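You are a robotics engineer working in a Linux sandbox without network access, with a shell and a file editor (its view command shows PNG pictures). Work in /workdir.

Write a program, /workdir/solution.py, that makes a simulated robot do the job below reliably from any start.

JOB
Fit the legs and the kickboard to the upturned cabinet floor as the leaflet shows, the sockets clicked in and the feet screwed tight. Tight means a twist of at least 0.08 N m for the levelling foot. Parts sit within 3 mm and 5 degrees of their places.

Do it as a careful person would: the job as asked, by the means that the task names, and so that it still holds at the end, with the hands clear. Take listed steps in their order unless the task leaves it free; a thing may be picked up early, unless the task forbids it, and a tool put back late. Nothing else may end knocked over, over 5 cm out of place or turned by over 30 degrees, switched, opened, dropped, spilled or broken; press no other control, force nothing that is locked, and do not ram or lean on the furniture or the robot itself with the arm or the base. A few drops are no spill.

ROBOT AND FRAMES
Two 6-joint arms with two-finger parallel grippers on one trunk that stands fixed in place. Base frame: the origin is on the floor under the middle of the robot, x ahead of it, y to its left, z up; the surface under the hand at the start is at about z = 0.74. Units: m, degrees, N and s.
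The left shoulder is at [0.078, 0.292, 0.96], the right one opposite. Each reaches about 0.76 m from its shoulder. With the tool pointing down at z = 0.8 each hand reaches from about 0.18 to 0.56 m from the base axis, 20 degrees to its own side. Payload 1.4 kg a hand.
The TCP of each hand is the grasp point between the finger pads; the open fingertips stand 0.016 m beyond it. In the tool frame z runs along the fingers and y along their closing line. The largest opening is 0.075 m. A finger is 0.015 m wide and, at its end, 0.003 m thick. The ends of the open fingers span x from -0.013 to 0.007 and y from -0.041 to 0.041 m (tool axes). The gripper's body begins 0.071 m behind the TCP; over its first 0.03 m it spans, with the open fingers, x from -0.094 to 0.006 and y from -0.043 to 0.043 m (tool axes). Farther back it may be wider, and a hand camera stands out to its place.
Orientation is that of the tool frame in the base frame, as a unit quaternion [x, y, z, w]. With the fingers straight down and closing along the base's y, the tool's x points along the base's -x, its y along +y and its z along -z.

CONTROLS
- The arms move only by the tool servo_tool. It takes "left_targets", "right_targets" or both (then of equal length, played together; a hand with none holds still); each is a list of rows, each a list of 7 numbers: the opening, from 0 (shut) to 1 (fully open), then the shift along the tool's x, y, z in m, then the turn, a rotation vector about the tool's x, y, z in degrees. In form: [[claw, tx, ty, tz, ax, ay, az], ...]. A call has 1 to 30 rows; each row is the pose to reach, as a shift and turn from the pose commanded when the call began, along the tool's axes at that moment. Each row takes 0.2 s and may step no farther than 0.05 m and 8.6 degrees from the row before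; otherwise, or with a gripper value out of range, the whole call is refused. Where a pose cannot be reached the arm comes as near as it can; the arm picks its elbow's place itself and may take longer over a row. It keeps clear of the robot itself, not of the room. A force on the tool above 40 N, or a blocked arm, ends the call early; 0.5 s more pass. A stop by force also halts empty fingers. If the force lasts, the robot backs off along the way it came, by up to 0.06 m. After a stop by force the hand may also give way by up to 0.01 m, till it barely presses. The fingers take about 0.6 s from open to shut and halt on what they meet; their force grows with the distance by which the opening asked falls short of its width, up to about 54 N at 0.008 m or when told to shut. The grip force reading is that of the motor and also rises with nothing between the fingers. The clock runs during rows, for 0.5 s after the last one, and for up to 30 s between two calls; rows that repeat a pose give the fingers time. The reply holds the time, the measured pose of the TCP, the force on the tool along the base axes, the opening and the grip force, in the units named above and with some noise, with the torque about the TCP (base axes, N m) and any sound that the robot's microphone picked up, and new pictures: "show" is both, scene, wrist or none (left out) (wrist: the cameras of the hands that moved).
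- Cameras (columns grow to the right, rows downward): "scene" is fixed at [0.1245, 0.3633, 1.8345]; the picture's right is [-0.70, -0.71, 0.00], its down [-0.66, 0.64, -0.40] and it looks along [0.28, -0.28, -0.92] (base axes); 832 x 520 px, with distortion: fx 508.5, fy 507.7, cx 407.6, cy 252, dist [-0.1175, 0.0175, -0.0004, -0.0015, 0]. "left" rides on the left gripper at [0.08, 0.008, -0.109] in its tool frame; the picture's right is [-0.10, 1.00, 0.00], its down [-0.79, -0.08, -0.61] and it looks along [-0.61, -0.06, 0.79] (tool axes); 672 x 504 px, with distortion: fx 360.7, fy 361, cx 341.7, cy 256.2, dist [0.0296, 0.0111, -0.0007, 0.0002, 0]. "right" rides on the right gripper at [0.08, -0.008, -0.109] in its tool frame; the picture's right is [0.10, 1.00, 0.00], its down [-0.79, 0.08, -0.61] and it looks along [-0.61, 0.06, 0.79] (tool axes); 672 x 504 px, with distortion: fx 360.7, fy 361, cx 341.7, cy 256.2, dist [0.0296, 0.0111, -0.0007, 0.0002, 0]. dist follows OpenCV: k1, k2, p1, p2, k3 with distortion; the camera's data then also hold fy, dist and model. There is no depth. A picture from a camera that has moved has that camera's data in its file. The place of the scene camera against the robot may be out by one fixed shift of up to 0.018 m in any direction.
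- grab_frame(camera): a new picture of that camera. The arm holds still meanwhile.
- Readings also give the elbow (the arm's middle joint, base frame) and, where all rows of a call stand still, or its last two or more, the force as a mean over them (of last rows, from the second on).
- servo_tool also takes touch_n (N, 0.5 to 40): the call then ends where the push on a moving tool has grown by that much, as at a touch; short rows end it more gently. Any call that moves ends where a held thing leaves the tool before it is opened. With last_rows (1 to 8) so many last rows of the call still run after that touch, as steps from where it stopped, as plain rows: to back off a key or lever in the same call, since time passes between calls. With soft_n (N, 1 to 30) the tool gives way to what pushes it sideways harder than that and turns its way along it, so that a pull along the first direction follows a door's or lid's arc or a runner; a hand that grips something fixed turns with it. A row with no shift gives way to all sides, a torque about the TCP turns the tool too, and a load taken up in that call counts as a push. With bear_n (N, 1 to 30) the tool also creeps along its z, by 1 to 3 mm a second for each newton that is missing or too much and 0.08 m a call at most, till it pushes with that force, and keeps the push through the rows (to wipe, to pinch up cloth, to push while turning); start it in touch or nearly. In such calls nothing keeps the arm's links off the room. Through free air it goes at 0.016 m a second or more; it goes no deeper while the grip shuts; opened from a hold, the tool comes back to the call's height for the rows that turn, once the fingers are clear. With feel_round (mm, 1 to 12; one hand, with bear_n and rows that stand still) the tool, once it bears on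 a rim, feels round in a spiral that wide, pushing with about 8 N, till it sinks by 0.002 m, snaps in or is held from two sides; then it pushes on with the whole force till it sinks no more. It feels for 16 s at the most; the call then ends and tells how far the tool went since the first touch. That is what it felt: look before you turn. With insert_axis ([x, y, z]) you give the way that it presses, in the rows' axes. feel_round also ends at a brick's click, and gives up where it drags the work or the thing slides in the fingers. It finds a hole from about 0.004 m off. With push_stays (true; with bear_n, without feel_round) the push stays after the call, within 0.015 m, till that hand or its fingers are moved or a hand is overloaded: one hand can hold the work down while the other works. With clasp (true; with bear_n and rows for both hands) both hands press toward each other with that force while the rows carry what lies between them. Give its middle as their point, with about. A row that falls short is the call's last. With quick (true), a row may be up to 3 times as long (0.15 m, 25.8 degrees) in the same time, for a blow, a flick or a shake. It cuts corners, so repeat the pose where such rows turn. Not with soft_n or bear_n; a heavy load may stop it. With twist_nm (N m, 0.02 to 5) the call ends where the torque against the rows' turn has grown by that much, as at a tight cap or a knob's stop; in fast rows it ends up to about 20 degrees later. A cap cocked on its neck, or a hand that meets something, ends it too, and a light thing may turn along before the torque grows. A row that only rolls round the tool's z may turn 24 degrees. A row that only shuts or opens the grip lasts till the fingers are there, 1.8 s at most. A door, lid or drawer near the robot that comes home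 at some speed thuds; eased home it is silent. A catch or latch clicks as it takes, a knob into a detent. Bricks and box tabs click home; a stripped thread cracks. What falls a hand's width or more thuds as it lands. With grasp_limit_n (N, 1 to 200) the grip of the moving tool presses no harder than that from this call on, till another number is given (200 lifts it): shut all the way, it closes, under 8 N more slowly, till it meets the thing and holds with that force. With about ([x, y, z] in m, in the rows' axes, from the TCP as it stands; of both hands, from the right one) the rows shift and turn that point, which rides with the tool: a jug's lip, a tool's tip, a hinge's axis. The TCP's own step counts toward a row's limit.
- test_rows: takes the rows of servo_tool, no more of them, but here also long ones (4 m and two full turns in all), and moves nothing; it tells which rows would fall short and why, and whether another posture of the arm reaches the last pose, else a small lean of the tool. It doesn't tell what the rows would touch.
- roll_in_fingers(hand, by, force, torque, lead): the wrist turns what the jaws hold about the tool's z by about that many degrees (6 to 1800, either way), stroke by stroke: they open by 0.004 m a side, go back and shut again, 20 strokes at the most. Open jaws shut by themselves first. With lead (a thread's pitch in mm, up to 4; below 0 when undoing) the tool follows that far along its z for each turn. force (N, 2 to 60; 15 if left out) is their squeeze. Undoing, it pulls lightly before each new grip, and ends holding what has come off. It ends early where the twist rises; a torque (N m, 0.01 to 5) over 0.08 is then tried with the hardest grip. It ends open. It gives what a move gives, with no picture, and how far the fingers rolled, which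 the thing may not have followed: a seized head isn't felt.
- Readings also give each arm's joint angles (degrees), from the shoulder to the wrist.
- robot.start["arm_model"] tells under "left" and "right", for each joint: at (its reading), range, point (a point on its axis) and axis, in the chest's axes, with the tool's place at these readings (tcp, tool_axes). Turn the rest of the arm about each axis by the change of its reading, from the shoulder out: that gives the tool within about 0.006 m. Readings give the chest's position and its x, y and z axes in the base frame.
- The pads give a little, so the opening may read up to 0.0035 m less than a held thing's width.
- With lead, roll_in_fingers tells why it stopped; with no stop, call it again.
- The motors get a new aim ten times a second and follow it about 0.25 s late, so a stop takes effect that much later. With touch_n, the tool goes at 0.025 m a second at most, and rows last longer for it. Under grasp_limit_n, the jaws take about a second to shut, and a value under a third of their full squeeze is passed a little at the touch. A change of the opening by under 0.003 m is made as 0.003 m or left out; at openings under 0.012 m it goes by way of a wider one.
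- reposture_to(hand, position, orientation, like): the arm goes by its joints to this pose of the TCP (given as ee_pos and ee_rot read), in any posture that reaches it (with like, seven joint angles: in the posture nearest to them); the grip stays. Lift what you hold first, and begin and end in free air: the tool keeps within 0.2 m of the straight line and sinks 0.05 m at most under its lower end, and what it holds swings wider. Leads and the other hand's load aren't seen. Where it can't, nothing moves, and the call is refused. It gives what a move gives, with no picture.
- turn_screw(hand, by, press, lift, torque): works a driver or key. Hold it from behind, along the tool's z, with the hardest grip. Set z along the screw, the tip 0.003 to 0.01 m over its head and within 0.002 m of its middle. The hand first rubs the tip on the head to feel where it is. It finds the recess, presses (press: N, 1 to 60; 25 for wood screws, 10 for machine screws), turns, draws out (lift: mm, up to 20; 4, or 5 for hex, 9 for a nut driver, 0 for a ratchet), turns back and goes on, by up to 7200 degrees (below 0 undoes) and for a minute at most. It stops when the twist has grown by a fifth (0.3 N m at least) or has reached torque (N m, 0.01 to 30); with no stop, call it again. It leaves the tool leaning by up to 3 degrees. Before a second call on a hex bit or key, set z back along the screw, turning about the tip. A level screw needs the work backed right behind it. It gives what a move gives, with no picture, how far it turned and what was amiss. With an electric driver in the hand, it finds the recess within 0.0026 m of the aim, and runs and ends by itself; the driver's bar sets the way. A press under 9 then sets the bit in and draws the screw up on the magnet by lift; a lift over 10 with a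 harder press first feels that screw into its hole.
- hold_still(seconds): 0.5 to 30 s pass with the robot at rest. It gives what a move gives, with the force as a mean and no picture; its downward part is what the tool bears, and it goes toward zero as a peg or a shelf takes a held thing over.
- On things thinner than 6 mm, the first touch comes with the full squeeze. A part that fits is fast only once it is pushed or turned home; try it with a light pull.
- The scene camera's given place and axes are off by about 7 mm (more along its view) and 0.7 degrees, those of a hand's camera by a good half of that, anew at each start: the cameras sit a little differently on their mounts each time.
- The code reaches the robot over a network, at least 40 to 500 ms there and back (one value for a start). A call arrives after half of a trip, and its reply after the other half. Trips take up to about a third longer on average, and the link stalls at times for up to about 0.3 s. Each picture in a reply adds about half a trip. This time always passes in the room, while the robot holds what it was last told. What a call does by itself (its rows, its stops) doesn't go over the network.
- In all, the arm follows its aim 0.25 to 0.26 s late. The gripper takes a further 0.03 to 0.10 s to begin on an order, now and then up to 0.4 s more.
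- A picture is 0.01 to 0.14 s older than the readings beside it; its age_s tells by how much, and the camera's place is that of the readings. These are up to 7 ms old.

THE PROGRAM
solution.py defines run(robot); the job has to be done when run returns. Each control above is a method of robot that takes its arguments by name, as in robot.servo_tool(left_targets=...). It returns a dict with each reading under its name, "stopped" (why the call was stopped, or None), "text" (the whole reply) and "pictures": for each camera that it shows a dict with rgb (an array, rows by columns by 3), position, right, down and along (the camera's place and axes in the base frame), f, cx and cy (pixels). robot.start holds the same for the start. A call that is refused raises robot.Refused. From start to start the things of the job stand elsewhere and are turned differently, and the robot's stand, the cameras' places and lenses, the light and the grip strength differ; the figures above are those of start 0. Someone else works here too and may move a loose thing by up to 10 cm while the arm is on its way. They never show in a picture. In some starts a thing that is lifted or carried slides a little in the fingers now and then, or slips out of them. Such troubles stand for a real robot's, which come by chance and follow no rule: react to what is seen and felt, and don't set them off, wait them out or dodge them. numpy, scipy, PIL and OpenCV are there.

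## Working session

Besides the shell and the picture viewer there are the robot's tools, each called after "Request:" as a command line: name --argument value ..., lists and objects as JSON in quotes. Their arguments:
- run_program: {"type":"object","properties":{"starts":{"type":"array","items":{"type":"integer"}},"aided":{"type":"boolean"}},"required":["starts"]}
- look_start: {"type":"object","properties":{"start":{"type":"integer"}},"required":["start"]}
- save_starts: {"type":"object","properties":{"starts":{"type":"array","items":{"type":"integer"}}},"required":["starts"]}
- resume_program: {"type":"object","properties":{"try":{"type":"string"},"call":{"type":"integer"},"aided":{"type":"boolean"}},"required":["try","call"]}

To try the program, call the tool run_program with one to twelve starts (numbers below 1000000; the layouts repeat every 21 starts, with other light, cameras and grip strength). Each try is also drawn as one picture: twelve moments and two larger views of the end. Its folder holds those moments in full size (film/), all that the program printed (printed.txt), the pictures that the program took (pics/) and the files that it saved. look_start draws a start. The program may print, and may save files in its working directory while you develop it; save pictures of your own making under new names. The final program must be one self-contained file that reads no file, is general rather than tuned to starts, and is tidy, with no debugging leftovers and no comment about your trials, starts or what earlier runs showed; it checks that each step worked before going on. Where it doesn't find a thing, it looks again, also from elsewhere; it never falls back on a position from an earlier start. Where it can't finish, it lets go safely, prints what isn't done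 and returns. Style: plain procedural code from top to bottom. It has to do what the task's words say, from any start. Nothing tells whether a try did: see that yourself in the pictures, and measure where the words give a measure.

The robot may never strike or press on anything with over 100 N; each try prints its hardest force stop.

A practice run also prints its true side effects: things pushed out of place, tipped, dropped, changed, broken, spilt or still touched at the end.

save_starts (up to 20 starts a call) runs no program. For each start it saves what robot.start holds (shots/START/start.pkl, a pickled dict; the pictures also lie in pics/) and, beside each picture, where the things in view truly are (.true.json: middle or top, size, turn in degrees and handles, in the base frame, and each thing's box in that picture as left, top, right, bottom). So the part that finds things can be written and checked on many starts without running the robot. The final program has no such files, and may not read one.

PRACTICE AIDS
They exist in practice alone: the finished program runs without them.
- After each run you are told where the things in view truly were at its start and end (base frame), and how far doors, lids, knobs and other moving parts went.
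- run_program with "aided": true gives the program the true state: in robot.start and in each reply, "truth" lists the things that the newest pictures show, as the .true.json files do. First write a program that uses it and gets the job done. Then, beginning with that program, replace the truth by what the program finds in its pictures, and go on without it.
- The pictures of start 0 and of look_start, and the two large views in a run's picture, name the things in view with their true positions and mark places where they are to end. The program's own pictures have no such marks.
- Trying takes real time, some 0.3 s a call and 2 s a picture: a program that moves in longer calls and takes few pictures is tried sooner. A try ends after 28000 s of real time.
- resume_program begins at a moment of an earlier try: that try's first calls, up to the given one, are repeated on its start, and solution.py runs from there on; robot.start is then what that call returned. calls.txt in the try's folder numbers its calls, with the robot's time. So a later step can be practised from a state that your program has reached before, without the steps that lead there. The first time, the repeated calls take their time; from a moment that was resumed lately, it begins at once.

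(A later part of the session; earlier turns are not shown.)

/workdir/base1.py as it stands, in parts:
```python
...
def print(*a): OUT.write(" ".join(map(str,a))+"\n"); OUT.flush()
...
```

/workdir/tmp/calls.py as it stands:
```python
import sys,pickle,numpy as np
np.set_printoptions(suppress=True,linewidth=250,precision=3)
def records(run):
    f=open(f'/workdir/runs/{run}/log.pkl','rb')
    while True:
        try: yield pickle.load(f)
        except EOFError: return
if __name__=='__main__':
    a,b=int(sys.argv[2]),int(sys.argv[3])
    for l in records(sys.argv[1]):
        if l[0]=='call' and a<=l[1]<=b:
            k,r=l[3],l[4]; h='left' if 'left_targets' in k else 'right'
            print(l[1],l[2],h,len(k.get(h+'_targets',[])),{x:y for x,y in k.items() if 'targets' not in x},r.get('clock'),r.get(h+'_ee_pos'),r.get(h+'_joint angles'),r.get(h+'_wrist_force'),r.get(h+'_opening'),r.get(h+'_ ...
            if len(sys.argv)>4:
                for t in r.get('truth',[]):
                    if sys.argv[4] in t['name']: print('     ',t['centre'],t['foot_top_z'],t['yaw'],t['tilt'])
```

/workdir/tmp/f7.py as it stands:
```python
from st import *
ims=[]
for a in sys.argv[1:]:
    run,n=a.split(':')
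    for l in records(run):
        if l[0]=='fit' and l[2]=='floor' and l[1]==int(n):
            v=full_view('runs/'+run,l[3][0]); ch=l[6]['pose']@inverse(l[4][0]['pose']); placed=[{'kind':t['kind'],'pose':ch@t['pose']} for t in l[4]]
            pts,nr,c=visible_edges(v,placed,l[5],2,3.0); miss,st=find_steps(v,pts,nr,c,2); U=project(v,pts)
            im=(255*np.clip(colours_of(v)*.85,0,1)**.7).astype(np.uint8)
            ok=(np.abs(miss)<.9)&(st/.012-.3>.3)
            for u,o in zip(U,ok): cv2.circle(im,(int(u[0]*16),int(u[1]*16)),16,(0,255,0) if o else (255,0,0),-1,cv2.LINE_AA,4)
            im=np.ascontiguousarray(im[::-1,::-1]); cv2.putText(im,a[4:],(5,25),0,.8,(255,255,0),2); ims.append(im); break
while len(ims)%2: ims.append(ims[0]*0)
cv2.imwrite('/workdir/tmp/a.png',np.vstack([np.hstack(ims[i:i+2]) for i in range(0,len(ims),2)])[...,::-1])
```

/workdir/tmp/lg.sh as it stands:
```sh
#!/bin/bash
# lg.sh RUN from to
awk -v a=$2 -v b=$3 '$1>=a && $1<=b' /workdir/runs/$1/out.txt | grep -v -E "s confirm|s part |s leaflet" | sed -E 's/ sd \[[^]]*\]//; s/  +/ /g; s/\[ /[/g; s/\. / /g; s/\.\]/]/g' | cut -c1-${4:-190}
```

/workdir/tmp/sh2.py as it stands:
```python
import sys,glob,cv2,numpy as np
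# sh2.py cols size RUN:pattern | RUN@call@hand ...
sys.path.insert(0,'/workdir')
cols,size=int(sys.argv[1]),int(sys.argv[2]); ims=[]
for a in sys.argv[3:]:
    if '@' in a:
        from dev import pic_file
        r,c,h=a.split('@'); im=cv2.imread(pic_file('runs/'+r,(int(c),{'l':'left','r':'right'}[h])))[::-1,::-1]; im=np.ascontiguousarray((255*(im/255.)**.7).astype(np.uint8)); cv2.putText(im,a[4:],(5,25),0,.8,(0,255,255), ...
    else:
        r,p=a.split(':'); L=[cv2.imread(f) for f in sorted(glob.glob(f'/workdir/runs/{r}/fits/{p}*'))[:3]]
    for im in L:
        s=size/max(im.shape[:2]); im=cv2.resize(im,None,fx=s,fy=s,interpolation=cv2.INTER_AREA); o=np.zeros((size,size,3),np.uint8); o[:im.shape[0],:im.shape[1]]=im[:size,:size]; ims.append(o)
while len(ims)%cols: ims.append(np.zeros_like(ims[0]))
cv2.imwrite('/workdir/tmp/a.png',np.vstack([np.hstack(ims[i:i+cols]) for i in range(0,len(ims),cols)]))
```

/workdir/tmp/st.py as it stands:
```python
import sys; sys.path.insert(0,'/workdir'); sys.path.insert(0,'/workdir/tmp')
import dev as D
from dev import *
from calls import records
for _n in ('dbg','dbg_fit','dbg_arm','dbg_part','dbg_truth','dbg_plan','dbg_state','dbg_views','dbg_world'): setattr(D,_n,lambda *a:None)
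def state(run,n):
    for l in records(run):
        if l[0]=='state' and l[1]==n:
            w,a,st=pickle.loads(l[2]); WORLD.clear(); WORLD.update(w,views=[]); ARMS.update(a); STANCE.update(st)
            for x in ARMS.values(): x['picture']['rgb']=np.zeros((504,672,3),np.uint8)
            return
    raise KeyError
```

```bash
cd /workdir && grep PLAN runs/034_start7/out.txt | awk '$1>=260 && $1<=290 || $1>=620' | cut -c1-150; bash tmp/lg.sh 034_start7 270 277 170 | tail -8; bash tmp/lg.sh 034_start7 628 636 170 | tail -8;  bash tmp/lg.sh 034_start7 738 746 170 | tail -9; python3 tmp/calls.py 034_start7 743 747 kick | cut -c1-170
```

```text
269 728s PLAN clip [ 436. -319.  749.] tilt 0 right seat 3 slant 20 pad [ 0.  0. 14.] [ -0.  34. 114.  20. 105.  49.]
632 1748s PLAN foot [ 435. -117.  771.] tilt 0 left seat 0 slant 20 pad [ 0.  0. 53.] [49. 70. 35. 56. 98. 24.]
659 1847s PLAN foot [ 434. -117.  772.] tilt 0 left seat 0 slant 20 pad [ 0.  0. 53.] [49. 70. 36. 56. 98. 25.]
738 2086s PLAN board [659.  71. 802.] tilt 0 left seat 0 slant 45 pad [-10.   0. 105.] [ 12.  79.  14.  77.  46. -74.]
776 2208s PLAN board [660.  73. 804.] tilt 1 left seat 0 slant 45 pad [-10.   0. 105.] [ 12.  79.  14.  77.  46. -75.]
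811 2331s PLAN board [659.  75. 804.] tilt 1 left seat 0 slant 45 pad [  0.   0. 105.] [ 12.  79.  14.  75.  46. -73.]
848 2453s PLAN board [660.  76. 803.] tilt 0 left seat 0 slant 45 pad [  0.   0. 105.] [ 12.  79.  14.  76.  46. -73.]
887 2585s PLAN board [659.  78. 804.] tilt 1 left seat 0 slant 45 pad [-10.   0. 105.] [ 11.  79.  14.  76.  46. -75.]
925 2716s PLAN board [658.  84. 803.] tilt 1 left seat 0 slant 45 pad [-10.   0. 105.] [ 11.  79.  14.  77.  46. -75.]
962 2842s PLAN board [658.  85. 805.] tilt 1 left seat 0 slant 45 pad [-20.   0. 105.] [ 10.  79.  14.  78.  46. -77.]
272 738s resync r [0.4 2 0.6 -0.6 1.1 0.9] [-0 -0.1 -0 -0 -0 -0.1]
274 743s fit m clip 0.82 196 d [0.1 0.3 0.3 -0 -0 -0.1] at [439.1 -319.4 739.8] -170.9 0.1
274 743s poised 16 r tcp [436.5 -313.9 778.8] err [2.1 -0.3 2.8 0.4 -0.7 0.1] lag [0.6 1.5 0.6 -0.8 1.1 0.8] F [0.5 -1.2 3.3] T [0.01, 0.09, 0.08] o 62.3 0
275 745s fit m clip 0.87 217 d [0.2 -0.9 0.3 -0 -0 -0.1] at [439.3 -320.3 740.2] -171.0 0.2
275 745s at grasp r tcp [434.5 -315.9 760.3] err [-1.9 0.8 -0.3 -0 0.1 0.2] lag [-0.4 1.5 0.3 -0.9 0.9 -0.5] F [-0.6 0.6 2.8] T [0.05, 0.03, -0.03] o 62.3 0.1
276 747s shut r tcp [434.6 -315.8 760.6] lag [-0.2 0.6 0.2 -0.5 0.4 -0.4] F [-1.1 0.3 1.5] T [0.02, 0.05, 0.03] o 39.9 18.3
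277 747s ! servo_tool {'stopped': 'stopped in row 6 (right hand): the held thing left the tool; the commanded pose is now the measured one', 'stopped in row 6 (right hand
277 750s TROUBLE the right arm was stopped: stopped in row 6 (right hand): the held thing left the tool; the commanded pose is now the measured one
629 1744s twist r tcp [378 -52.8 890.3] err [0.5 -1.2 0 -0.1 -0 2.7] lag [-0.5 -0.1 0.8 -0.1 -0 3.4] F [0.9 1.3 0.5] T [0.0, 0.02, 0.3] o 52.8 48.6
632 1748s STATE step
632 1748s PLAN foot [435 -117 771] tilt 0 left seat 0 slant 20 pad [0 0 53] [49 70 35 56 98 24]
635 1756s ! servo_tool {'left hand out of reach, approached as far as the arm can': "row 23 (row 23: the arm can't take that pose from this posture; short by 0.019 m and 
636 1762s resync l [-0.2 0.2 0.2 0.3 0 -0.2] [0.1 -0.8 0.3 -0.9 -0.1 -0 ]
636 1763s TROUBLE the left arm was stopped: out of reach
738 2086s PLAN board [659 71 802] tilt 0 left seat 0 slant 45 pad [-10 0 105] [12 79 14 77 46 -74]
738 2086s lookout 50 [0.76 0.89 0.9 ]
739 2092s fit m board 0.91 226 d [-0.1 0.5 0.4 -0.2 -0.5 -0.1] at [659.2 71.4 745 ] -90.8 0.4
741 2097s resync l [-0.6 1.4 1.5 -1.7 -0.8 -1 ] [0.1 -0 -0.1 -0.1 0 -0 ]
743 2101s poised 28 l tcp [642 98.2 878.6] err [-0.1 -0.9 0.6 -0.3 -0 0.1] lag [0.5 2 0.2 -0.8 1.1 0.5] F [0.7 0.7 2.6] T [0.0, 0.09, -0.07] o 44.8 0
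744 2104s at grasp l tcp [646.9 88.6 852.8] err [0.5 0.5 0.2 -0.1 0.2 0.2] lag [0.6 1.8 -1.3 -1.2 1 0.4] F [-11.1 2.7 0.2] T [0.03, 0.1, -0.05] o 44.8 0
745 2106s shut l tcp [649.4 87.6 855.6] lag [0.3 1 -0.6 -0.3 0.4 0.4] F [-7.7 2.1 0.1] T [-0.02, -0.03, -0.07] o 22.7 8.7
746 2106s ! servo_tool {'stopped': 'stopped in row 8 (left hand): the held thing left the tool; the commanded pose is now the measured one', 'stopped in row 8 (left hand)
746 2109s TROUBLE the left arm was stopped: stopped in row 8 (left hand): the held thing left the tool; the commanded pose is now the measured one
743 servo_tool left 8 {'show': 'wrist'} 2101.4 [0.648, 0.1037, 0.8817] [12.0, 57.9, 0.0, 50.8, 37.3, 51.4, -77.4] [1.2, 0.8, 2.7] 0.0448 0.0
      [0.659, 0.08, 0.803] [0.746, 0.861] -90.0 0
744 servo_tool left 8 {'show': 'wrist'} 2103.8 [0.653, 0.094, 0.8561] [13.0, 61.4, 0.0, 50.0, 34.1, 52.2, -76.3] [-8.7, 2.3, 1.0] 0.0448 0.0
      [0.659, 0.08, 0.803] [0.746, 0.861] -90.0 0
745 servo_tool left 6 {'grasp_limit_n': 12} 2106.0 [0.6555, 0.0932, 0.8589] [13.0, 61.4, 0.0, 49.6, 33.9, 52.3, -76.4] [-12.2, 1.9, -0.5] 0.0227 8.7
      [0.655, 0.08, 0.804] [0.745, 0.862] -90.0 4
746 servo_tool left 10 {} 2109.0 [0.6678, 0.0905, 0.9261] [12.9, 58.7, 0.0, 42.2, 38.8, 52.1, -76.4] [-0.7, 0.6, -0.2] 0.0 29.4
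      [0.66, 0.082, 0.804] [0.746, 0.861] -90.0 1
747 servo_tool left 4 {} 2110.9 [0.6678, 0.0903, 0.926] [12.9, 58.8, 0.0, 42.2, 38.8, 52.1, -76.4] [-3.1, 0.5, -0.7] 0.0455 0.1
      [0.66, 0.082, 0.803] [0.746, 0.861] -90.0 0
```

```bash
cd /workdir && grep PLAN runs/034_start11/out.txt | awk '$1>=150 && $1<=200' | cut -c1-150; bash tmp/lg.sh 034_start11 164 168 150 | tail -7; grep PLAN runs/034_start20/out.txt | awk '$1<=330' | cut -c1-180; bash tmp/lg.sh 034_start20 57 64 150 | grep -v resync | tail -9; bash tmp/lg.sh 034_start20 144 148 150 | tail -4;  bash tmp/lg.sh 034_start20 250 256 150 | tail -5
```

```text
159 490s PLAN leg [592. 260. 787.] tilt 0 left seat 2 slant 15 pad [ 0.  0. 60.] [ 4. 65. 45. 55. 88. -4.]
160 501s PLAN leg [592. 261. 787.] tilt 0 left seat 2 slant 15 pad [ 0.  0. 60.] [ 4. 65. 45. 56. 91.  3.]
195 618s PLAN leg [587. 261. 788.] tilt 0 left seat 2 slant 15 pad [ 0.  0. 60.] [ 4. 63. 49. 54. 90.  2.]
164 514s fit m leg 0.98 261 d [-1.3 0.2 -0.1 0 0 -0.2] at [592 260.6 738.4] 28.7 0.2
164 514s poised 48 l tcp [583.8 260.9 853.4] err [2.4 0.3 0.2 0.1 -0.2 -0 ] lag [0.5 1.5 0.9 -1.2 0.9 0.9] F [1.4 0.8 2.7] T [-0.1, 0.04, -0.08] o 52.
165 517s fit m leg 0.89 296 d [0.1 -0.3 0.2 -0 0 0.1] at [592.1 260.3 738.6] 28.7 0.1
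165 517s at grasp l tcp [589.7 260.2 808 ] err [1.7 -0.1 2.1 0 -0.5 0 ] lag [0.2 1.8 0.9 -1.1 -1 0.5] F [0.9 -0 2.7] T [0.07, 0.11, -0.04] o 52.5 0.1
166 519s shut l tcp [590 260.4 808.2] lag [0.2 0.8 0.2 -0.6 -0.6 0.6] F [6.1 0.2 2.9] T [-0.03, 0.07, -0.02] o 30.4 60
168 522s ! servo_tool {'stopped': 'stopped in row 4 (left hand): the held thing left the tool; the commanded pose is now the measured one', 'stopped i
168 525s TROUBLE the left arm was stopped: stopped in row 4 (left hand): the held thing left the tool; the commanded pose is now the measured one
56 188s PLAN socket [643. 436. 757.] tilt 0 left seat 1 slant 27 pad [ 0.  0. 38.] [-13.  73.  37.  44.  89.  -2.]
89 326s PLAN socket [703. 468. 756.] tilt 0 left seat None slant 45 pad [ 0.  0. 31.] [-14.  74.  44.  18.  92.   2.] to [349.  72. 756.] tilt 0
109 387s PLAN socket [355.  70. 775.] tilt 0 right seat 0 slant 10 pad [ 0.  0. 28.] [ 52.  55.  67.  50.  86. -23.]
136 451s PLAN socket [618. 289. 756.] tilt 0 left seat 3 slant 20 pad [ 0.  0. 29.] [ 2. 69. 46. 47. 94. 10.]
174 572s PLAN socket [630. 288. 756.] tilt 0 left seat 1 slant 25 pad [ 0.  0. 30.] [  3.  69.  47.  44. 103.  28.]
203 637s PLAN socket [357. 363. 758.] tilt 0 left seat 3 slant 10 pad [ 0.  0. 28.] [-12.  24. 126.  20.  91.   5.]
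221 679s PLAN board [601.  27. 801.] tilt 0 left seat None slant 48 pad [-30.   0. 105.] [ 15.  79.  14.  72.  44. -69.] to [590. 300. 740.] tilt 0
245 748s PLAN socket [722.  61. 757.] tilt 0 left seat None slant 55 pad [ 0.  0. 30.] [19. 81. 37.  8. 86. -3.] to [399.  66. 756.] tilt 0
284 875s PLAN socket [721.  55. 758.] tilt 0 left seat None slant 60 pad [ 0.  0. 30.] [ 16.  81.  41.   2.  70. -12.] to [350.  72. 756.] tilt 0
304 928s PLAN socket [352.  69. 775.] tilt 0 left seat 2 slant 10 pad [ 0.  0. 28.] [ 39.  34. 106.  31.  89.  -5.]
322 969s PLAN leg [464. 439. 786.] tilt 0 left seat 1 slant 10 pad [ 0.  0. 60.] [-18.  42.  87.  42.  87. -22.]
323 978s PLAN leg [290. 261. 787.] tilt 0 left seat 1 slant 10 pad [ 0.  0. 60.] [ 12.   6. 141.  25.  85. -28.]
57 222s fit m socket 0.98 166 d [0.6 1.3 -0.5 0 -0.1 0.4] at [643.8 436.9 737.1] 79.0 0.1
60 228s fit m socket 0.25 50 d [1.6 0.8 -0.2 -0 -0 2.5] at [645.5 437.7 736.9] 81.5 0.1
60 228s poised 16 l tcp [630.5 434.4 792.2] err [-4.3 -0.7 -4.4 -0.1 0.8 -0 ] lag [0.4 2.3 -0.5 -0.7 0.9 0.7] F [-1.5 0.5 2.4] T [0.0, 0.09, -0.1] o 6
61 230s fit m socket 0.28 64 d [0.7 0.4 -0.2 0 -0 7.4] at [644.5 437.3 736.9] 86.4 0.1
61 230s at grasp l tcp [648.7 438.4 781.9] err [10.3 2.6 0.8 0.5 -2.1 -0.1] lag [0.2 1 -0 0.4 0.4 0.5] F [-13.2 -2.4 0.7] T [0.0, -0.07, -0.11] o 66 0
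62 233s fit m socket 0.22 48 d [-0.5 0.4 -0.4 -0 0 -0.8] at [643.3 437.3 736.7] 78.2 0.1
62 233s at grasp l tcp [637.8 435.8 777.8] err [-0.7 -0 -3.2 -0 0.3 -0.1] lag [0.2 -2.2 0.1 1.1 0.4 0.5] F [12.7 3.2 -2.1] T [-0.02, -0.01, -0.07] o 6
63 235s shut l tcp [641.9 436.7 791.6] lag [0.2 0.1 0.4 0.1 0.3 0.4] F [-8.9 -1.6 -0.5] T [0.03, -0.14, -0.08] o 0 40.5
64 237s TROUBLE the fingers missed the socket
146 478s fit m socket 0.32 65 d [1.5 0.3 0.7 -0 -0 0.9] at [614.4 288.8 733.8] 32.1 0.2
146 478s at grasp l tcp [610 286.7 770.4] err [1.5 -1.1 1.3 -0.3 -0.3 -0 ] lag [-0.4 -1.9 -1.1 0.6 -0.6 0.4] F [-1.5 -0.6 -2.8] T [0.09, -0.02, -0.01]
147 480s shut l tcp [609.7 286.8 769.9] lag [-0.2 -1 -1 0.7 -0.4 0.4] F [-3.9 -0.3 0.1] T [0.02, -0.12, -0.04] o 56.5 54.4
148 482s TROUBLE the fingers missed the socket
253 774s at grasp l tcp [715.4 61.7 763.6] err [-0.2 -0.4 -5.5 -0 0.1 0.1] lag [0.2 -2.8 1.4 -1.3 0.1 -0.7] F [12.7 -4.1 -3.3] T [-0.04, 0.12, 0.01] o
254 777s fit m socket 0.51 69 d [-5.7 0.7 2.4 0.1 0 2.5] at [717 59.7 738.1] 60.8 0.0
254 777s at grasp l tcp [711.8 62 762.2] err [-3.8 -0.2 -6.9 0.1 0.8 -0.1] lag [0.2 -2 -0.1 0.9 -1 -0.7] F [8.9 -2.8 -3.3] T [-0.03, -0.09, 0.06] o 65
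255 779s shut l tcp [711.5 61.6 761.6] lag [0.2 -1.2 -0.1 0.1 -0.6 -0.3] F [6.8 -2.3 0.1] T [0.03, 0.0, 0.06] o 57 55.3
256 781s TROUBLE the fingers missed the socket
```

```bash
cd /workdir && bash tmp/lg.sh 034_start18 478 486 150 | tail -9; bash tmp/lg.sh 034_start0 676 683 150 | grep -v grab_frame | tail -12; python3 tmp/calls.py 034_start7 633 636 | cut -c1-170; grep -h "^635 " runs/034_start7/out.txt | cut -c1-420 | head -1
```

```text
478 1345s fit m foot 0.91 164 d [0.1 -0.1 0.3 -0 0 -0.3] at [574.3 -100.8 739.2] 1.7 0.1
478 1345s at grasp r tcp [573.7 -106 800.1] err [1.7 1 2.2 -0.1 -0.8 -0.2] lag [0.3 2.2 -1.7 -0.8 0.8 0.8] F [-6.8 -2.5 1.4] T [0.0, 0.09, 0.14] o 73.
479 1348s shut r tcp [573.9 -105.6 800.8] lag [0.2 0.9 -0.6 -0.9 0.8 0.6] F [-7.2 -2.2 0.4] T [0.04, 0.0, 0.06] o 52.7 53.6
482 1358s fit m foot 0.97 178 d [-0.6 -0.7 1.1 0 0.1 0.4] at [266.5 282.3 868.2] -2.6 1.9
484 1361s resync r [0.1 1.2 0.8 -1 -1.3 -1.1] [0 -0 -0.1 0 0.2 0.1]
486 1366s fit floor holes 0.48 115 d [-2.9 -1.1 -0 -0 0.5 0.6] at [314.6 245.1 756 ] -91.8 0.5
486 1366s TROUBLE the cabinet floor isn't where it was
677 1725s fit floor holes 0.94 283 d [0.1 0.1 -0 0 -0 0 ] at [377.1 158.7 756 ] -93.3 0.1
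677 1725s sliding 5 [[0.4, 1.3, 4.5], [0.4, 1.0, 5.6]]
678 1728s lower -1 2 err 0 1.1 -0.4 0.4 -0 0.1 lag 0.5 1 0.7 -1.5 0.6 0.6 F 1 1 2 T -0.39 0.1 -0.1
679 1728s fit m board 0.70 81 d [1.1 -9.3 3.3 -0.5 -0.2 -1.5] at [418.1 33 759 ] -94.7 0.2
679 1728s fit floor holes 0.92 278 d [0.1 -0.1 -0.1 0 -0 0 ] at [377.1 158.7 755.9] -93.3 0.1
679 1728s sliding -1 [[7.9, 4.3, 2.9], [7.8, -1.3, 3.3]]
681 1732s open l tcp [415.3 41.5 868.6] lag [0.5 0.7 0 -0.5 0.5 0.5] F [0.1 0.4 -0.1] T [-0.03, 0.0, 0.0] o 44.8 0.1
683 1733s fit m board 0.71 82 d [0.1 -0.9 0.2 0.2 -0.3 -0.1] at [418.2 32.1 759.4] -94.7 0.5
683 1733s fit floor holes 0.93 279 d [0.1 0 -0.1 0 -0 -0 ] at [377.2 158.7 755.9] -93.3 0.1
683 1733s board [[8.9, 4.4, 3.6], [8.8, -1.4, 3.3]]
683 1733s seated? board [9.1 1.7 3.5 0.4 0.1 0 ] -1.46
683 1733s TROUBLE the board hasn't stayed in its place
633 servo_tool right 17 {} 1754.7 [0.335, -0.4399, 1.2688] [-26.4, -17.2, 0.0, 71.4, 59.1, 91.2, 0.3] [1.4, 1.1, 5.5] 0.0749 0.0
634 servo_tool right 4 {} 1756.2 [0.2914, -0.4582, 1.2916] [-33.5, -23.9, 0.0, 74.3, 56.6, 91.3, -0.2] [0.7, -0.3, 5.0] 0.0749 0.0
635 servo_tool left 30 {} 1761.9 [0.4333, -0.1175, 0.9488] [49.0, 63.5, 0.0, 16.0, 73.5, 99.2, 24.9] [-1.1, 1.8, 0.4] 0.0749 0.2
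636 reposture_to right 0 {'hand': 'left', 'position': [0.43283028301326343, -0.11995896805301035, 0.9517066373437965], 'orientation': [0.18371175007991183, 0.950591989148
635 1756s ! servo_tool {'left hand out of reach, approached as far as the arm can': "row 23 (row 23: the arm can't take that pose from this posture; short by 0.019 m and 0.0 degrees)"}
```

```bash
cd /workdir/tmp && export OMP_NUM_THREADS=1 OPENBLAS_NUM_THREADS=1 && cat > j3.py <<'E'
import glob,re,numpy as np
from calls import records
rows=[]
for d in sorted(glob.glob('/workdir/runs/03[34]_start*')):
    run=d.split('/')[-1]
    try: J={l[1]:l[4] for l in records(run) if l[0]=='call'}
    except Exception as e: continue
    plan=None
    for s in open(d+'/out.txt'):
        w=s.split()
        if len(w)>3 and w[2]=='PLAN': plan=float(re.findall(r'\[([^\]]*)\]',s)[2].split()[2]); kind=w[3]; k=0
        if ' poised ' in s or ' at grasp ' in s:
            e=np.array(re.search(r'err \[([^\]]*)\]',s).group(1).split(),float); h='left' if ' l tcp' in s else 'right'
            if kind!='board': rows.append((' poised ' in s,plan,J[int(w[0])][h+'_joint angles'][3],np.linalg.norm(e[:3]),e[2]))
R=np.array(rows)
for name,m in (('poised',R[:,0]==1),('grasp',R[:,0]==0)):
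    for lo,hi in ((0,34),(34,38),(38,42),(42,46),(46,52),(52,65),(65,90),(90,180)):
        x=R[m&(R[:,1]>=lo)&(R[:,1]<hi)]
        if len(x): print(name,lo,hi,len(x),'J3 read %.0f'%np.median(x[:,2]-x[:,1]),'err med %.1f p90 %.1f max %.1f'%(np.median(x[:,3]),np.percentile(x[:,3],90),x[:,3].max()),'zmin %.1f'%x[:,4].min())
E
python3 j3.py; python3 sh2.py 3 420 034_start20:0057 034_start20:0060 034_start20:0146 034_start0:0677_ 034_start0:0679_
```

```text
Traceback (most recent call last):
  File "/workdir/tmp/j3.py", line 14, in <module>
    if kind!='board': rows.append((' poised ' in s,plan,J[int(w[0])][h+'_joint angles'][3],np.linalg.norm(e[:3]),e[2]))
                                                        ~~~~~~~~~~~~^^^^^^^^^^^^^^^^^^^
KeyError: 'right_joint angles'
```

View /workdir/tmp/a.png

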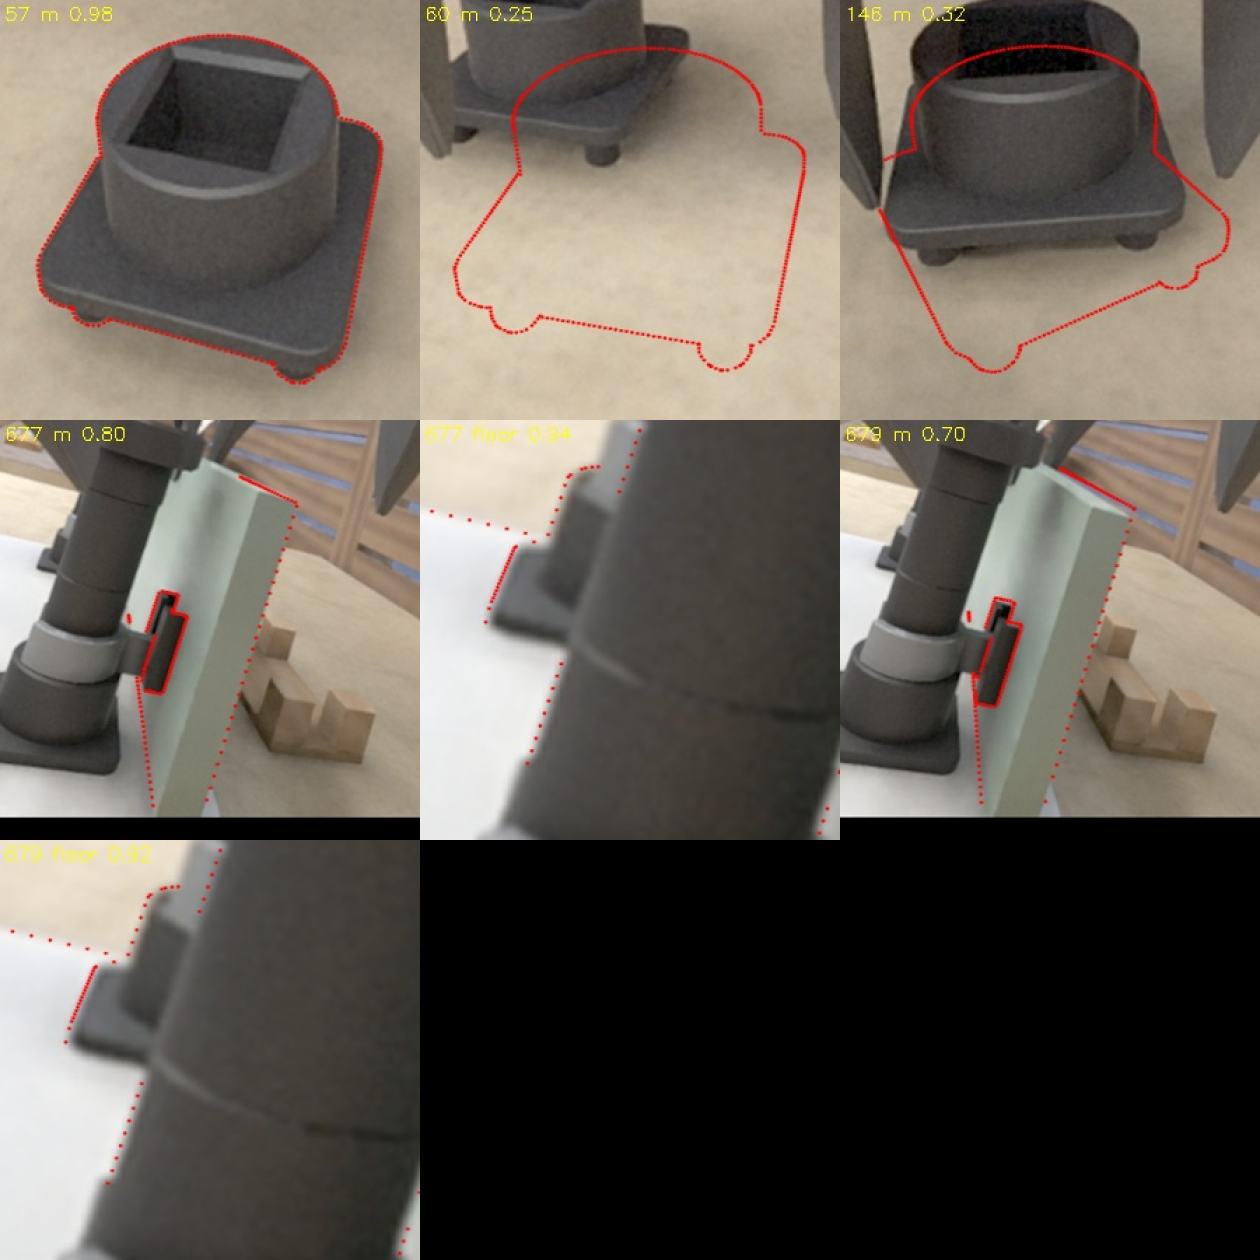

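```bash
cd /workdir/tmp && export OMP_NUM_THREADS=1 OPENBLAS_NUM_THREADS=1 && sed -i "s/if l\[0\]=='call'}/if l[0]=='call' and 'left_joint angles' in l[4]}/; s/J\[int(w\[0\])\]\[h+'_joint angles'\]\[3\]/J[max(k for k in J if k<=int(w[0]) and h+'_joint angles' in J[k])][h+'_joint angles'][3]/; s/ and 'left_joint angles' in l\[4\]//" j3.py && python3 j3.py; grep -h -B1 " poised \| at grasp " ../runs/03[34]_start*/out.txt | grep "fit m" | awk '$6<0.6 && $7/($6+.001)>40 {print $1,$5,$6,$7}' | tr '\n' ';'; python3 f7.py 034_start18:486
```

```text
poised 0 34 4 J3 read 10 err med 6.1 p90 11.9 max 12.4 zmin -11.8
poised 34 38 10 J3 read 2 err med 3.3 p90 7.3 max 7.3 zmin -5.8
poised 38 42 16 J3 read 1 err med 3.0 p90 6.6 max 9.0 zmin -6.5
poised 42 46 20 J3 read 1 err med 3.2 p90 4.9 max 6.7 zmin -5.4
poised 46 52 27 J3 read 2 err med 2.6 p90 6.3 max 10.5 zmin -1.2
poised 52 65 50 J3 read 0 err med 2.6 p90 6.5 max 14.3 zmin -6.1
poised 65 90 49 J3 read -1 err med 2.6 p90 4.2 max 6.6 zmin -6.2
poised 90 180 174 J3 read -2 err med 2.1 p90 5.0 max 27.8 zmin -27.2
grasp 0 34 4 J3 read 2 err med 3.7 p90 5.5 max 6.2 zmin -3.4
grasp 34 38 16 J3 read -1 err med 3.7 p90 8.8 max 10.7 zmin -6.9
grasp 38 42 23 J3 read -2 err med 3.9 p90 6.6 max 7.4 zmin -6.0
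grasp 42 46 26 J3 read -1 err med 2.6 p90 5.4 max 7.9 zmin -5.3
grasp 46 52 34 J3 read -0 err med 3.0 p90 5.3 max 7.2 zmin -5.8
grasp 52 65 47 J3 read 0 err med 2.1 p90 3.7 max 5.3 zmin -3.6
grasp 65 90 55 J3 read -0 err med 1.7 p90 3.8 max 7.4 zmin -2.6
grasp 90 180 153 J3 read -0 err med 1.4 p90 2.5 max 8.5 zmin -5.9
321 clip 0.59 68;860 leg 0.02 2;266 clip 0.58 53;287 clip 0.36 30;326 clip 0.32 23;167 leg 0.50 65;266 clip 0.57 85;267 clip 0.59 101;258 clip 0.58 154;310 clip 0.58 154;312 clip 0.58 153;258 clip 0.59 146;261 clip 0.57 147;123 socket 0.47 94;579 socket 0.53 96;580 socket 0.46 86;581 socket 0.45 85;60 socket 0.25 50;61 socket 0.28 64;62 socket 0.22 48;141 socket 0.38 72;143 socket 0.30 57;144 socket 0.39 81;145 socket 0.32 64;146 socket 0.32 65;254 socket 0.51 69;
```

View /workdir/tmp/a.png

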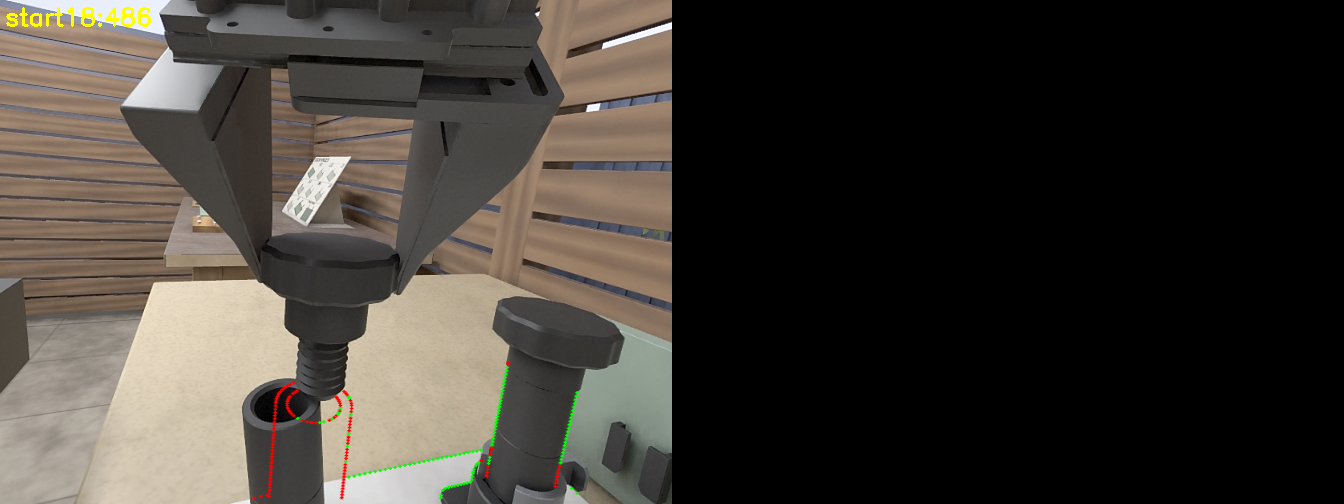

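```bash
cd /workdir; wc -l src/*; ls; cat build.py; cat tmp/ed1.py
```

```text
   109 src/p00_head.py
   137 src/p10_shapes.py
   218 src/p20_vision.py
   102 src/p30_arm.py
   245 src/p40_moving.py
   246 src/p45_clearance.py
   235 src/p50_calibration.py
   346 src/p55_survey.py
   300 src/p60_planning.py
   263 src/p65_handling.py
   272 src/p70_fitting.py
   113 src/p80_board.py
   108 src/p90_run.py
  2694 total
an1.py
an10.py
an11.py
an12.py
an13.py
an14.py
an2.py
an3.py
an4.py
an5.py
an6.py
an7.py
an8.py
an9.py
base0.py
base1.py
build.py
det.py
dev.py
exp1.py
exp2.py
exp3.py
exp4.py
exp5.py
exp6.py
exp7.py
exp8.py
exp9.py
fake.py
fg1.py
fitpic.py
hooks.py
kin.py
lib_dev.py
pic.py
pics
replay.py
runs
sh1.py
shapefit.py
sheet.py
shots
solution.py
src
src_ctx6
start0
t_floor.py
tmp
import sys,glob,re,pickle,base64
# build.py release | build.py dev [extra.py ..] [RUN:CALL]
src=''.join(open(f).read() for f in sorted(glob.glob('/workdir/src/p*.py')))
if sys.argv[1]=='release':
    src=''.join(l for l in src.splitlines(True) if not l.rstrip().endswith('#D')).rstrip()+'\n'
else:
    src+='\n'+open('/workdir/hooks.py').read()
    for a in sys.argv[2:]:
        if a.startswith('W:'):
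            _,w,n=a.split(':'); src+='\n_STATE=(%d,%r)\n'%(int(n),base64.b64encode(open(f'/workdir/tmp/world{w}.pkl','rb').read()))
        elif ':' in a:
            run,n=a.split(':'); f=open(f'/workdir/runs/{run}/log.pkl','rb')
            while True:
                l=pickle.load(f)
                if l[0]=='state' and l[1]==int(n): break
            src+='\n_STATE=(%d,%r)\n'%(l[1],base64.b64encode(l[2]))
        else: src+='\n'+open(a).read()
    src+='\nrun=_logged(run)\n'
compile(src,'solution.py','exec'); open('/workdir/solution.py','w').write(src); print(len(src.splitlines()),'lines')
import re
def sub(path, old, new, count=1):
    s=open(path).read()
    assert s.count(old)>=1, (path, old[:60])
    assert count!=1 or s.count(old)==1, ('many', path, old[:60])
    open(path,'w').write(s.replace(old,new))
def between(path, a, b, new):
    s=open(path).read(); i=s.index(a); j=s.index(b,i+1) if b else len(s)
    open(path,'w').write(s[:i]+new+s[j:])
```

```bash
cd /workdir; cat src/p00_head.py src/p10_shapes.py
```

```text
"""Fit sockets, legs, clips, feet and kickboard to the upturned cabinet floor.

The hand cameras measure everything against edge models of the parts. The floor's holes and
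edges also calibrate the arms, whose readings are some millimetres and degrees off.
"""
from itertools import combinations, permutations, product

import cv2
import numpy as np
from scipy import ndimage
from scipy.optimize import least_squares, linear_sum_assignment
from scipy.spatial import ConvexHull
from scipy.spatial.distance import cdist
from scipy.spatial.transform import Rotation

MM = 0.001
DEG = np.pi / 180
TABLE = 0.74
HANDS = ("left", "right")
SIDE = {"left": 1.0, "right": -1.0}
UP = np.array([0.0, 0.0, 1.0])


# ---------------------------------------------------------------- frames

def rot_about(axis, angle):
    """Turns about a base axis, one for each angle."""
    turn = np.zeros(np.shape(angle) + (3, 3))
    a, b = (axis + 1) % 3, (axis + 2) % 3
    turn[..., axis, axis] = 1
    turn[..., a, a] = turn[..., b, b] = np.cos(angle)
    turn[..., b, a] = np.sin(angle)
    turn[..., a, b] = -turn[..., b, a]
    return turn


def rot_x(angle):
    return rot_about(0, angle)


def rot_y(angle):
    return rot_about(1, angle)


def rot_z(angle):
    return rot_about(2, angle)


def frame(turn=np.eye(3), place=(0, 0, 0)):
    pose = np.zeros(np.broadcast_shapes(turn.shape[:-2], np.shape(place)[:-1]) + (4, 4))
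    pose[..., :3, :3], pose[..., :3, 3], pose[..., 3, 3] = turn, place, 1
    return pose


def inverse(pose):
    back = np.swapaxes(pose[..., :3, :3], -1, -2)
    return frame(back, -(back @ pose[..., :3, 3:])[..., 0])


def apply(pose, points):
    """Points carried by one pose, or the same points by each of many poses."""
    points = np.asarray(points, float)
    place = pose[..., None, :3, 3] if points.ndim > 1 else pose[..., :3, 3]
    return points @ np.swapaxes(pose[..., :3, :3], -1, -2) + place


def shifted(pose, by):
    return frame(pose[..., :3, :3], pose[..., :3, 3] + by)


def turn_of(vector):
    return cv2.Rodrigues(np.asarray(vector, float))[0]


def vector_of(turn):
    return Rotation.from_matrix(turn).as_rotvec()


def moved(pose, step):
    """The pose shifted and turned about its own origin, along the base axes."""
    return frame(turn_of(step[3:]) @ pose[:3, :3], pose[:3, 3] + step[:3])


def step_between(old, new):
    turn = new[..., :3, :3] @ np.swapaxes(old[..., :3, :3], -1, -2)
    return np.concatenate([new[..., :3, 3] - old[..., :3, 3], vector_of(turn)], -1)


def yaw_of(pose):
    return np.arctan2(pose[1, 0] - pose[0, 1], pose[0, 0] + pose[1, 1])


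def tilt_of(pose):
    return np.arccos(np.clip(pose[2, 2], -1, 1))


def wrap(angle, period=2 * np.pi):
    return (angle + period / 2) % period - period / 2


def unit(vector):
    return vector / (np.linalg.norm(vector, axis=-1, keepdims=True) + 1e-12)


def spread(millimetres, degrees):
    """Standard deviations of a pose step."""
    return np.r_[np.ones(3) * millimetres * MM, np.ones(3) * degrees * DEG]


# ---------------------------------------------------------------- shapes (in mm, z up from the base)

TOP, BLACK, GREY, WHITE, GREEN, WOOD, VOID, HOLE, HAND, RIM = range(10)


def solid(points, material, traced=True, sparse=1.0):
    """A convex piece with its faces and edges."""
    points = np.asarray(points, float) * MM
    hull = ConvexHull(points)
    edges, between = [], []
    for face, (corners, neighbours) in enumerate(zip(hull.simplices, hull.neighbors)):
        for k, other in enumerate(neighbours):
            if face < other and hull.equations[face, :3] @ hull.equations[other, :3] < 1 - 1e-9:
                edges.append(points[np.delete(corners, k)])
                between.append((face, other))
    middle = points.mean(0)
    return {"points": points[hull.vertices], "faces": hull.equations, "edges": np.array(edges),
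            "between": np.array(between), "planes": np.unique(hull.equations.round(8), axis=0),
            "middle": middle, "radius": np.linalg.norm(points - middle, axis=1).max(),
            "material": material, "traced": traced, "sparse": sparse}


def circle(radius, sides=32, x=0.0, y=0.0):
    angles = np.arange(sides) * 2 * np.pi / sides
    return np.c_[x + radius * np.cos(angles), y + radius * np.sin(angles)]


def rounded(half, radius, steps):
    """A square with rounded corners; with two steps they are cut off."""
    angles = np.linspace(0, np.pi / 2, steps)
    corner = half - radius + radius * np.c_[np.cos(angles), np.sin(angles)]
    return np.vstack([corner * (sx, sy) for sx in (-1, 1) for sy in (-1, 1)])


def layers(*pairs):
    return np.vstack([np.c_[shape, np.full(len(shape), z)] for shape, z in pairs])


def prism(shape, low, high):
    return layers((shape, low), (shape, high))


def box(xs, ys, zs):
    return [(x, y, z) for x in xs for y in ys for z in zs]


def socket_shape():
    """A plate with a round boss, on four pegs."""
    edge, side = rounded(28, 6, 5), rounded(29, 7, 5)
    pegs = [solid(layers((circle(3.7, 12, x, y), 0), (circle(4.7, 12, x, y), 1.5),
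                         (circle(4.7, 12, x, y), 11)), BLACK) for x, y in PEGS]
    return [solid(layers((edge, 10), (side, 11), (side, 14.7), (edge, 15.7)), BLACK),
            solid(layers((circle(23), 14.7), (circle(23), 37), (circle(22), 38)), BLACK)] + pegs


def leg_shape():
    """A square spigot, a tube, and the mouth of its bore."""
    spigot = rounded(13, 4, 2)
    return [solid(layers((rounded(12.5, 4, 2), 0), (spigot, 0.5), (spigot, 23)), BLACK),
            solid(layers((circle(16), 22), (circle(16), 94.6), (circle(15.6), 95)), BLACK),
            solid(prism(circle(11.3), 93.65, 93.7), VOID)]


def foot_shape():
    """A threaded stem, a collar, and a knob with twelve flats."""
    knob = circle(27.1, 12)
    return [solid(layers((circle(7, 24), 0), (circle(10.5, 24), 3.5), (circle(10.5, 24), 31)), BLACK),
            solid(prism(circle(16.8), 30, 49.3), BLACK),
            solid(layers((circle(26.1, 12), 48.3), (knob, 49.3), (knob, 62), (circle(25.1, 12), 64)),
                  BLACK)]


def clip_shape():
    """An open ring with a neck and a T-shaped head along y."""
    angles = (np.linspace(34.7, 325.3, 19) - 90) * DEG
    ways = np.c_[np.cos(angles), np.sin(angles)]
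    ring = [solid(prism(np.vstack([ways[i:i + 2] * 16.7, ways[i:i + 2] * 21]), 0, 15.3), GREY)
            for i in range(18)]
    head = (35.1, 38.1)
    return ring + [solid(box((-3.8, 3.8), (17.7, 36.1), (0, 15.3)), GREY),
                   solid(box((-8.3, 8.3), head, [0]) + box((-10.7, 10.7), head, (2.4, 12.7))
                         + box((-8.5, 8.5), head, [15.3]), GREY)]


def floor_shape():
    """The top face, the rim, and the printed arrow that points to the front."""
    return [solid(box((-170, 170), (-120, 120), (-0.05, 0)), WHITE, sparse=2.0),
            solid(box((-169.9, 169.9), (-119.9, 119.9), (-16, -0.05)), RIM, traced=False),
            solid(prism(np.array([(-11.5, 72), (11.5, 72), (0, 89.5)]), 0, 0.05), HOLE)]


def board_shape():
    """The board, with a pair of lipped rails for each clip."""
    pieces, lip = [solid(box((-170, 170), (-8.1, 8.1), (0, 115)), GREEN, sparse=2.0)], (-16.6, -13.7)
    for x, side in product((-115, 115), (-1, 1)):
        far = x + side * 15.45
        pieces += [solid(box((far - side * 3.6, far), (-13.7, -8.1), (22, 53.9)), BLACK),
                   solid(box((x + side * 5.3, far), lip, (26, 53.9))
                         + box((x + side * 7.7, far), lip, [22]), BLACK)]
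    return pieces


def stand_shape():
    return [solid(box((-68, 68), (-29, 29), (0, 6)), WOOD)] + [
        solid(box((a * 45, a * 68), (b * 10, b * 29), (6, 30)), WOOD)
        for a, b in product((-1, 1), (-1, 1))]


def finger_shape(side):
    sections = [[(x, side * y, z) for x in (6.5, far) for y in (0, thick)]
                for z, far, thick in ((16, -4, 2), (0, -18, 5), (-28, -42, 15), (-44, -56, 20),
                                      (-58, -70, 23), (-72, -94, 23))]
    return [solid(a + b, HAND, traced=False) for a, b in zip(sections, sections[1:])]


PEGS = [(x, y) for x in (-20, 20) for y in (-20, 20)]
SHAPES = {
    "socket": socket_shape(), "leg": leg_shape(), "foot": foot_shape(), "clip": clip_shape(),
    "floor": floor_shape(), "board": board_shape(), "stand": stand_shape(),
    "block": [solid(box((-78, 78), (-78, 78), (0, 41)), WOOD)] + [
        solid(prism(circle(11.5, 16, 2 * x, 2 * y), 41, 41.05), HOLE) for x, y in PEGS],
    "leaflet": [solid(box((-210, 210), (-97, 97), [0]) + box((-210, 210), [0], [265]), WHITE)],
    "trunk": [solid(box((-100, 172), (-440, 440), (745, 843)), HAND, traced=False)],
    "holes": [solid(prism(circle(4.7, 16, x, y), 0, 0.05), HOLE, sparse=0.7) for x, y in PEGS],
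    "finger+": finger_shape(1), "finger-": finger_shape(-1),
    "palm": [solid(box((-94, 7), (-60, 60), (-100, -62)), HAND, traced=False)],
    "link": [solid(layers((circle(30, 6), -42), (circle(54, 8), 0), (circle(30, 6), 42)), HAND,
                   traced=False)],
}


def hand_things(tool, opening):
    return [{"kind": "finger+", "pose": tool @ frame(place=(0, opening / 2, 0))},
            {"kind": "finger-", "pose": tool @ frame(place=(0, -opening / 2, 0))},
            {"kind": "palm", "pose": tool}]
```

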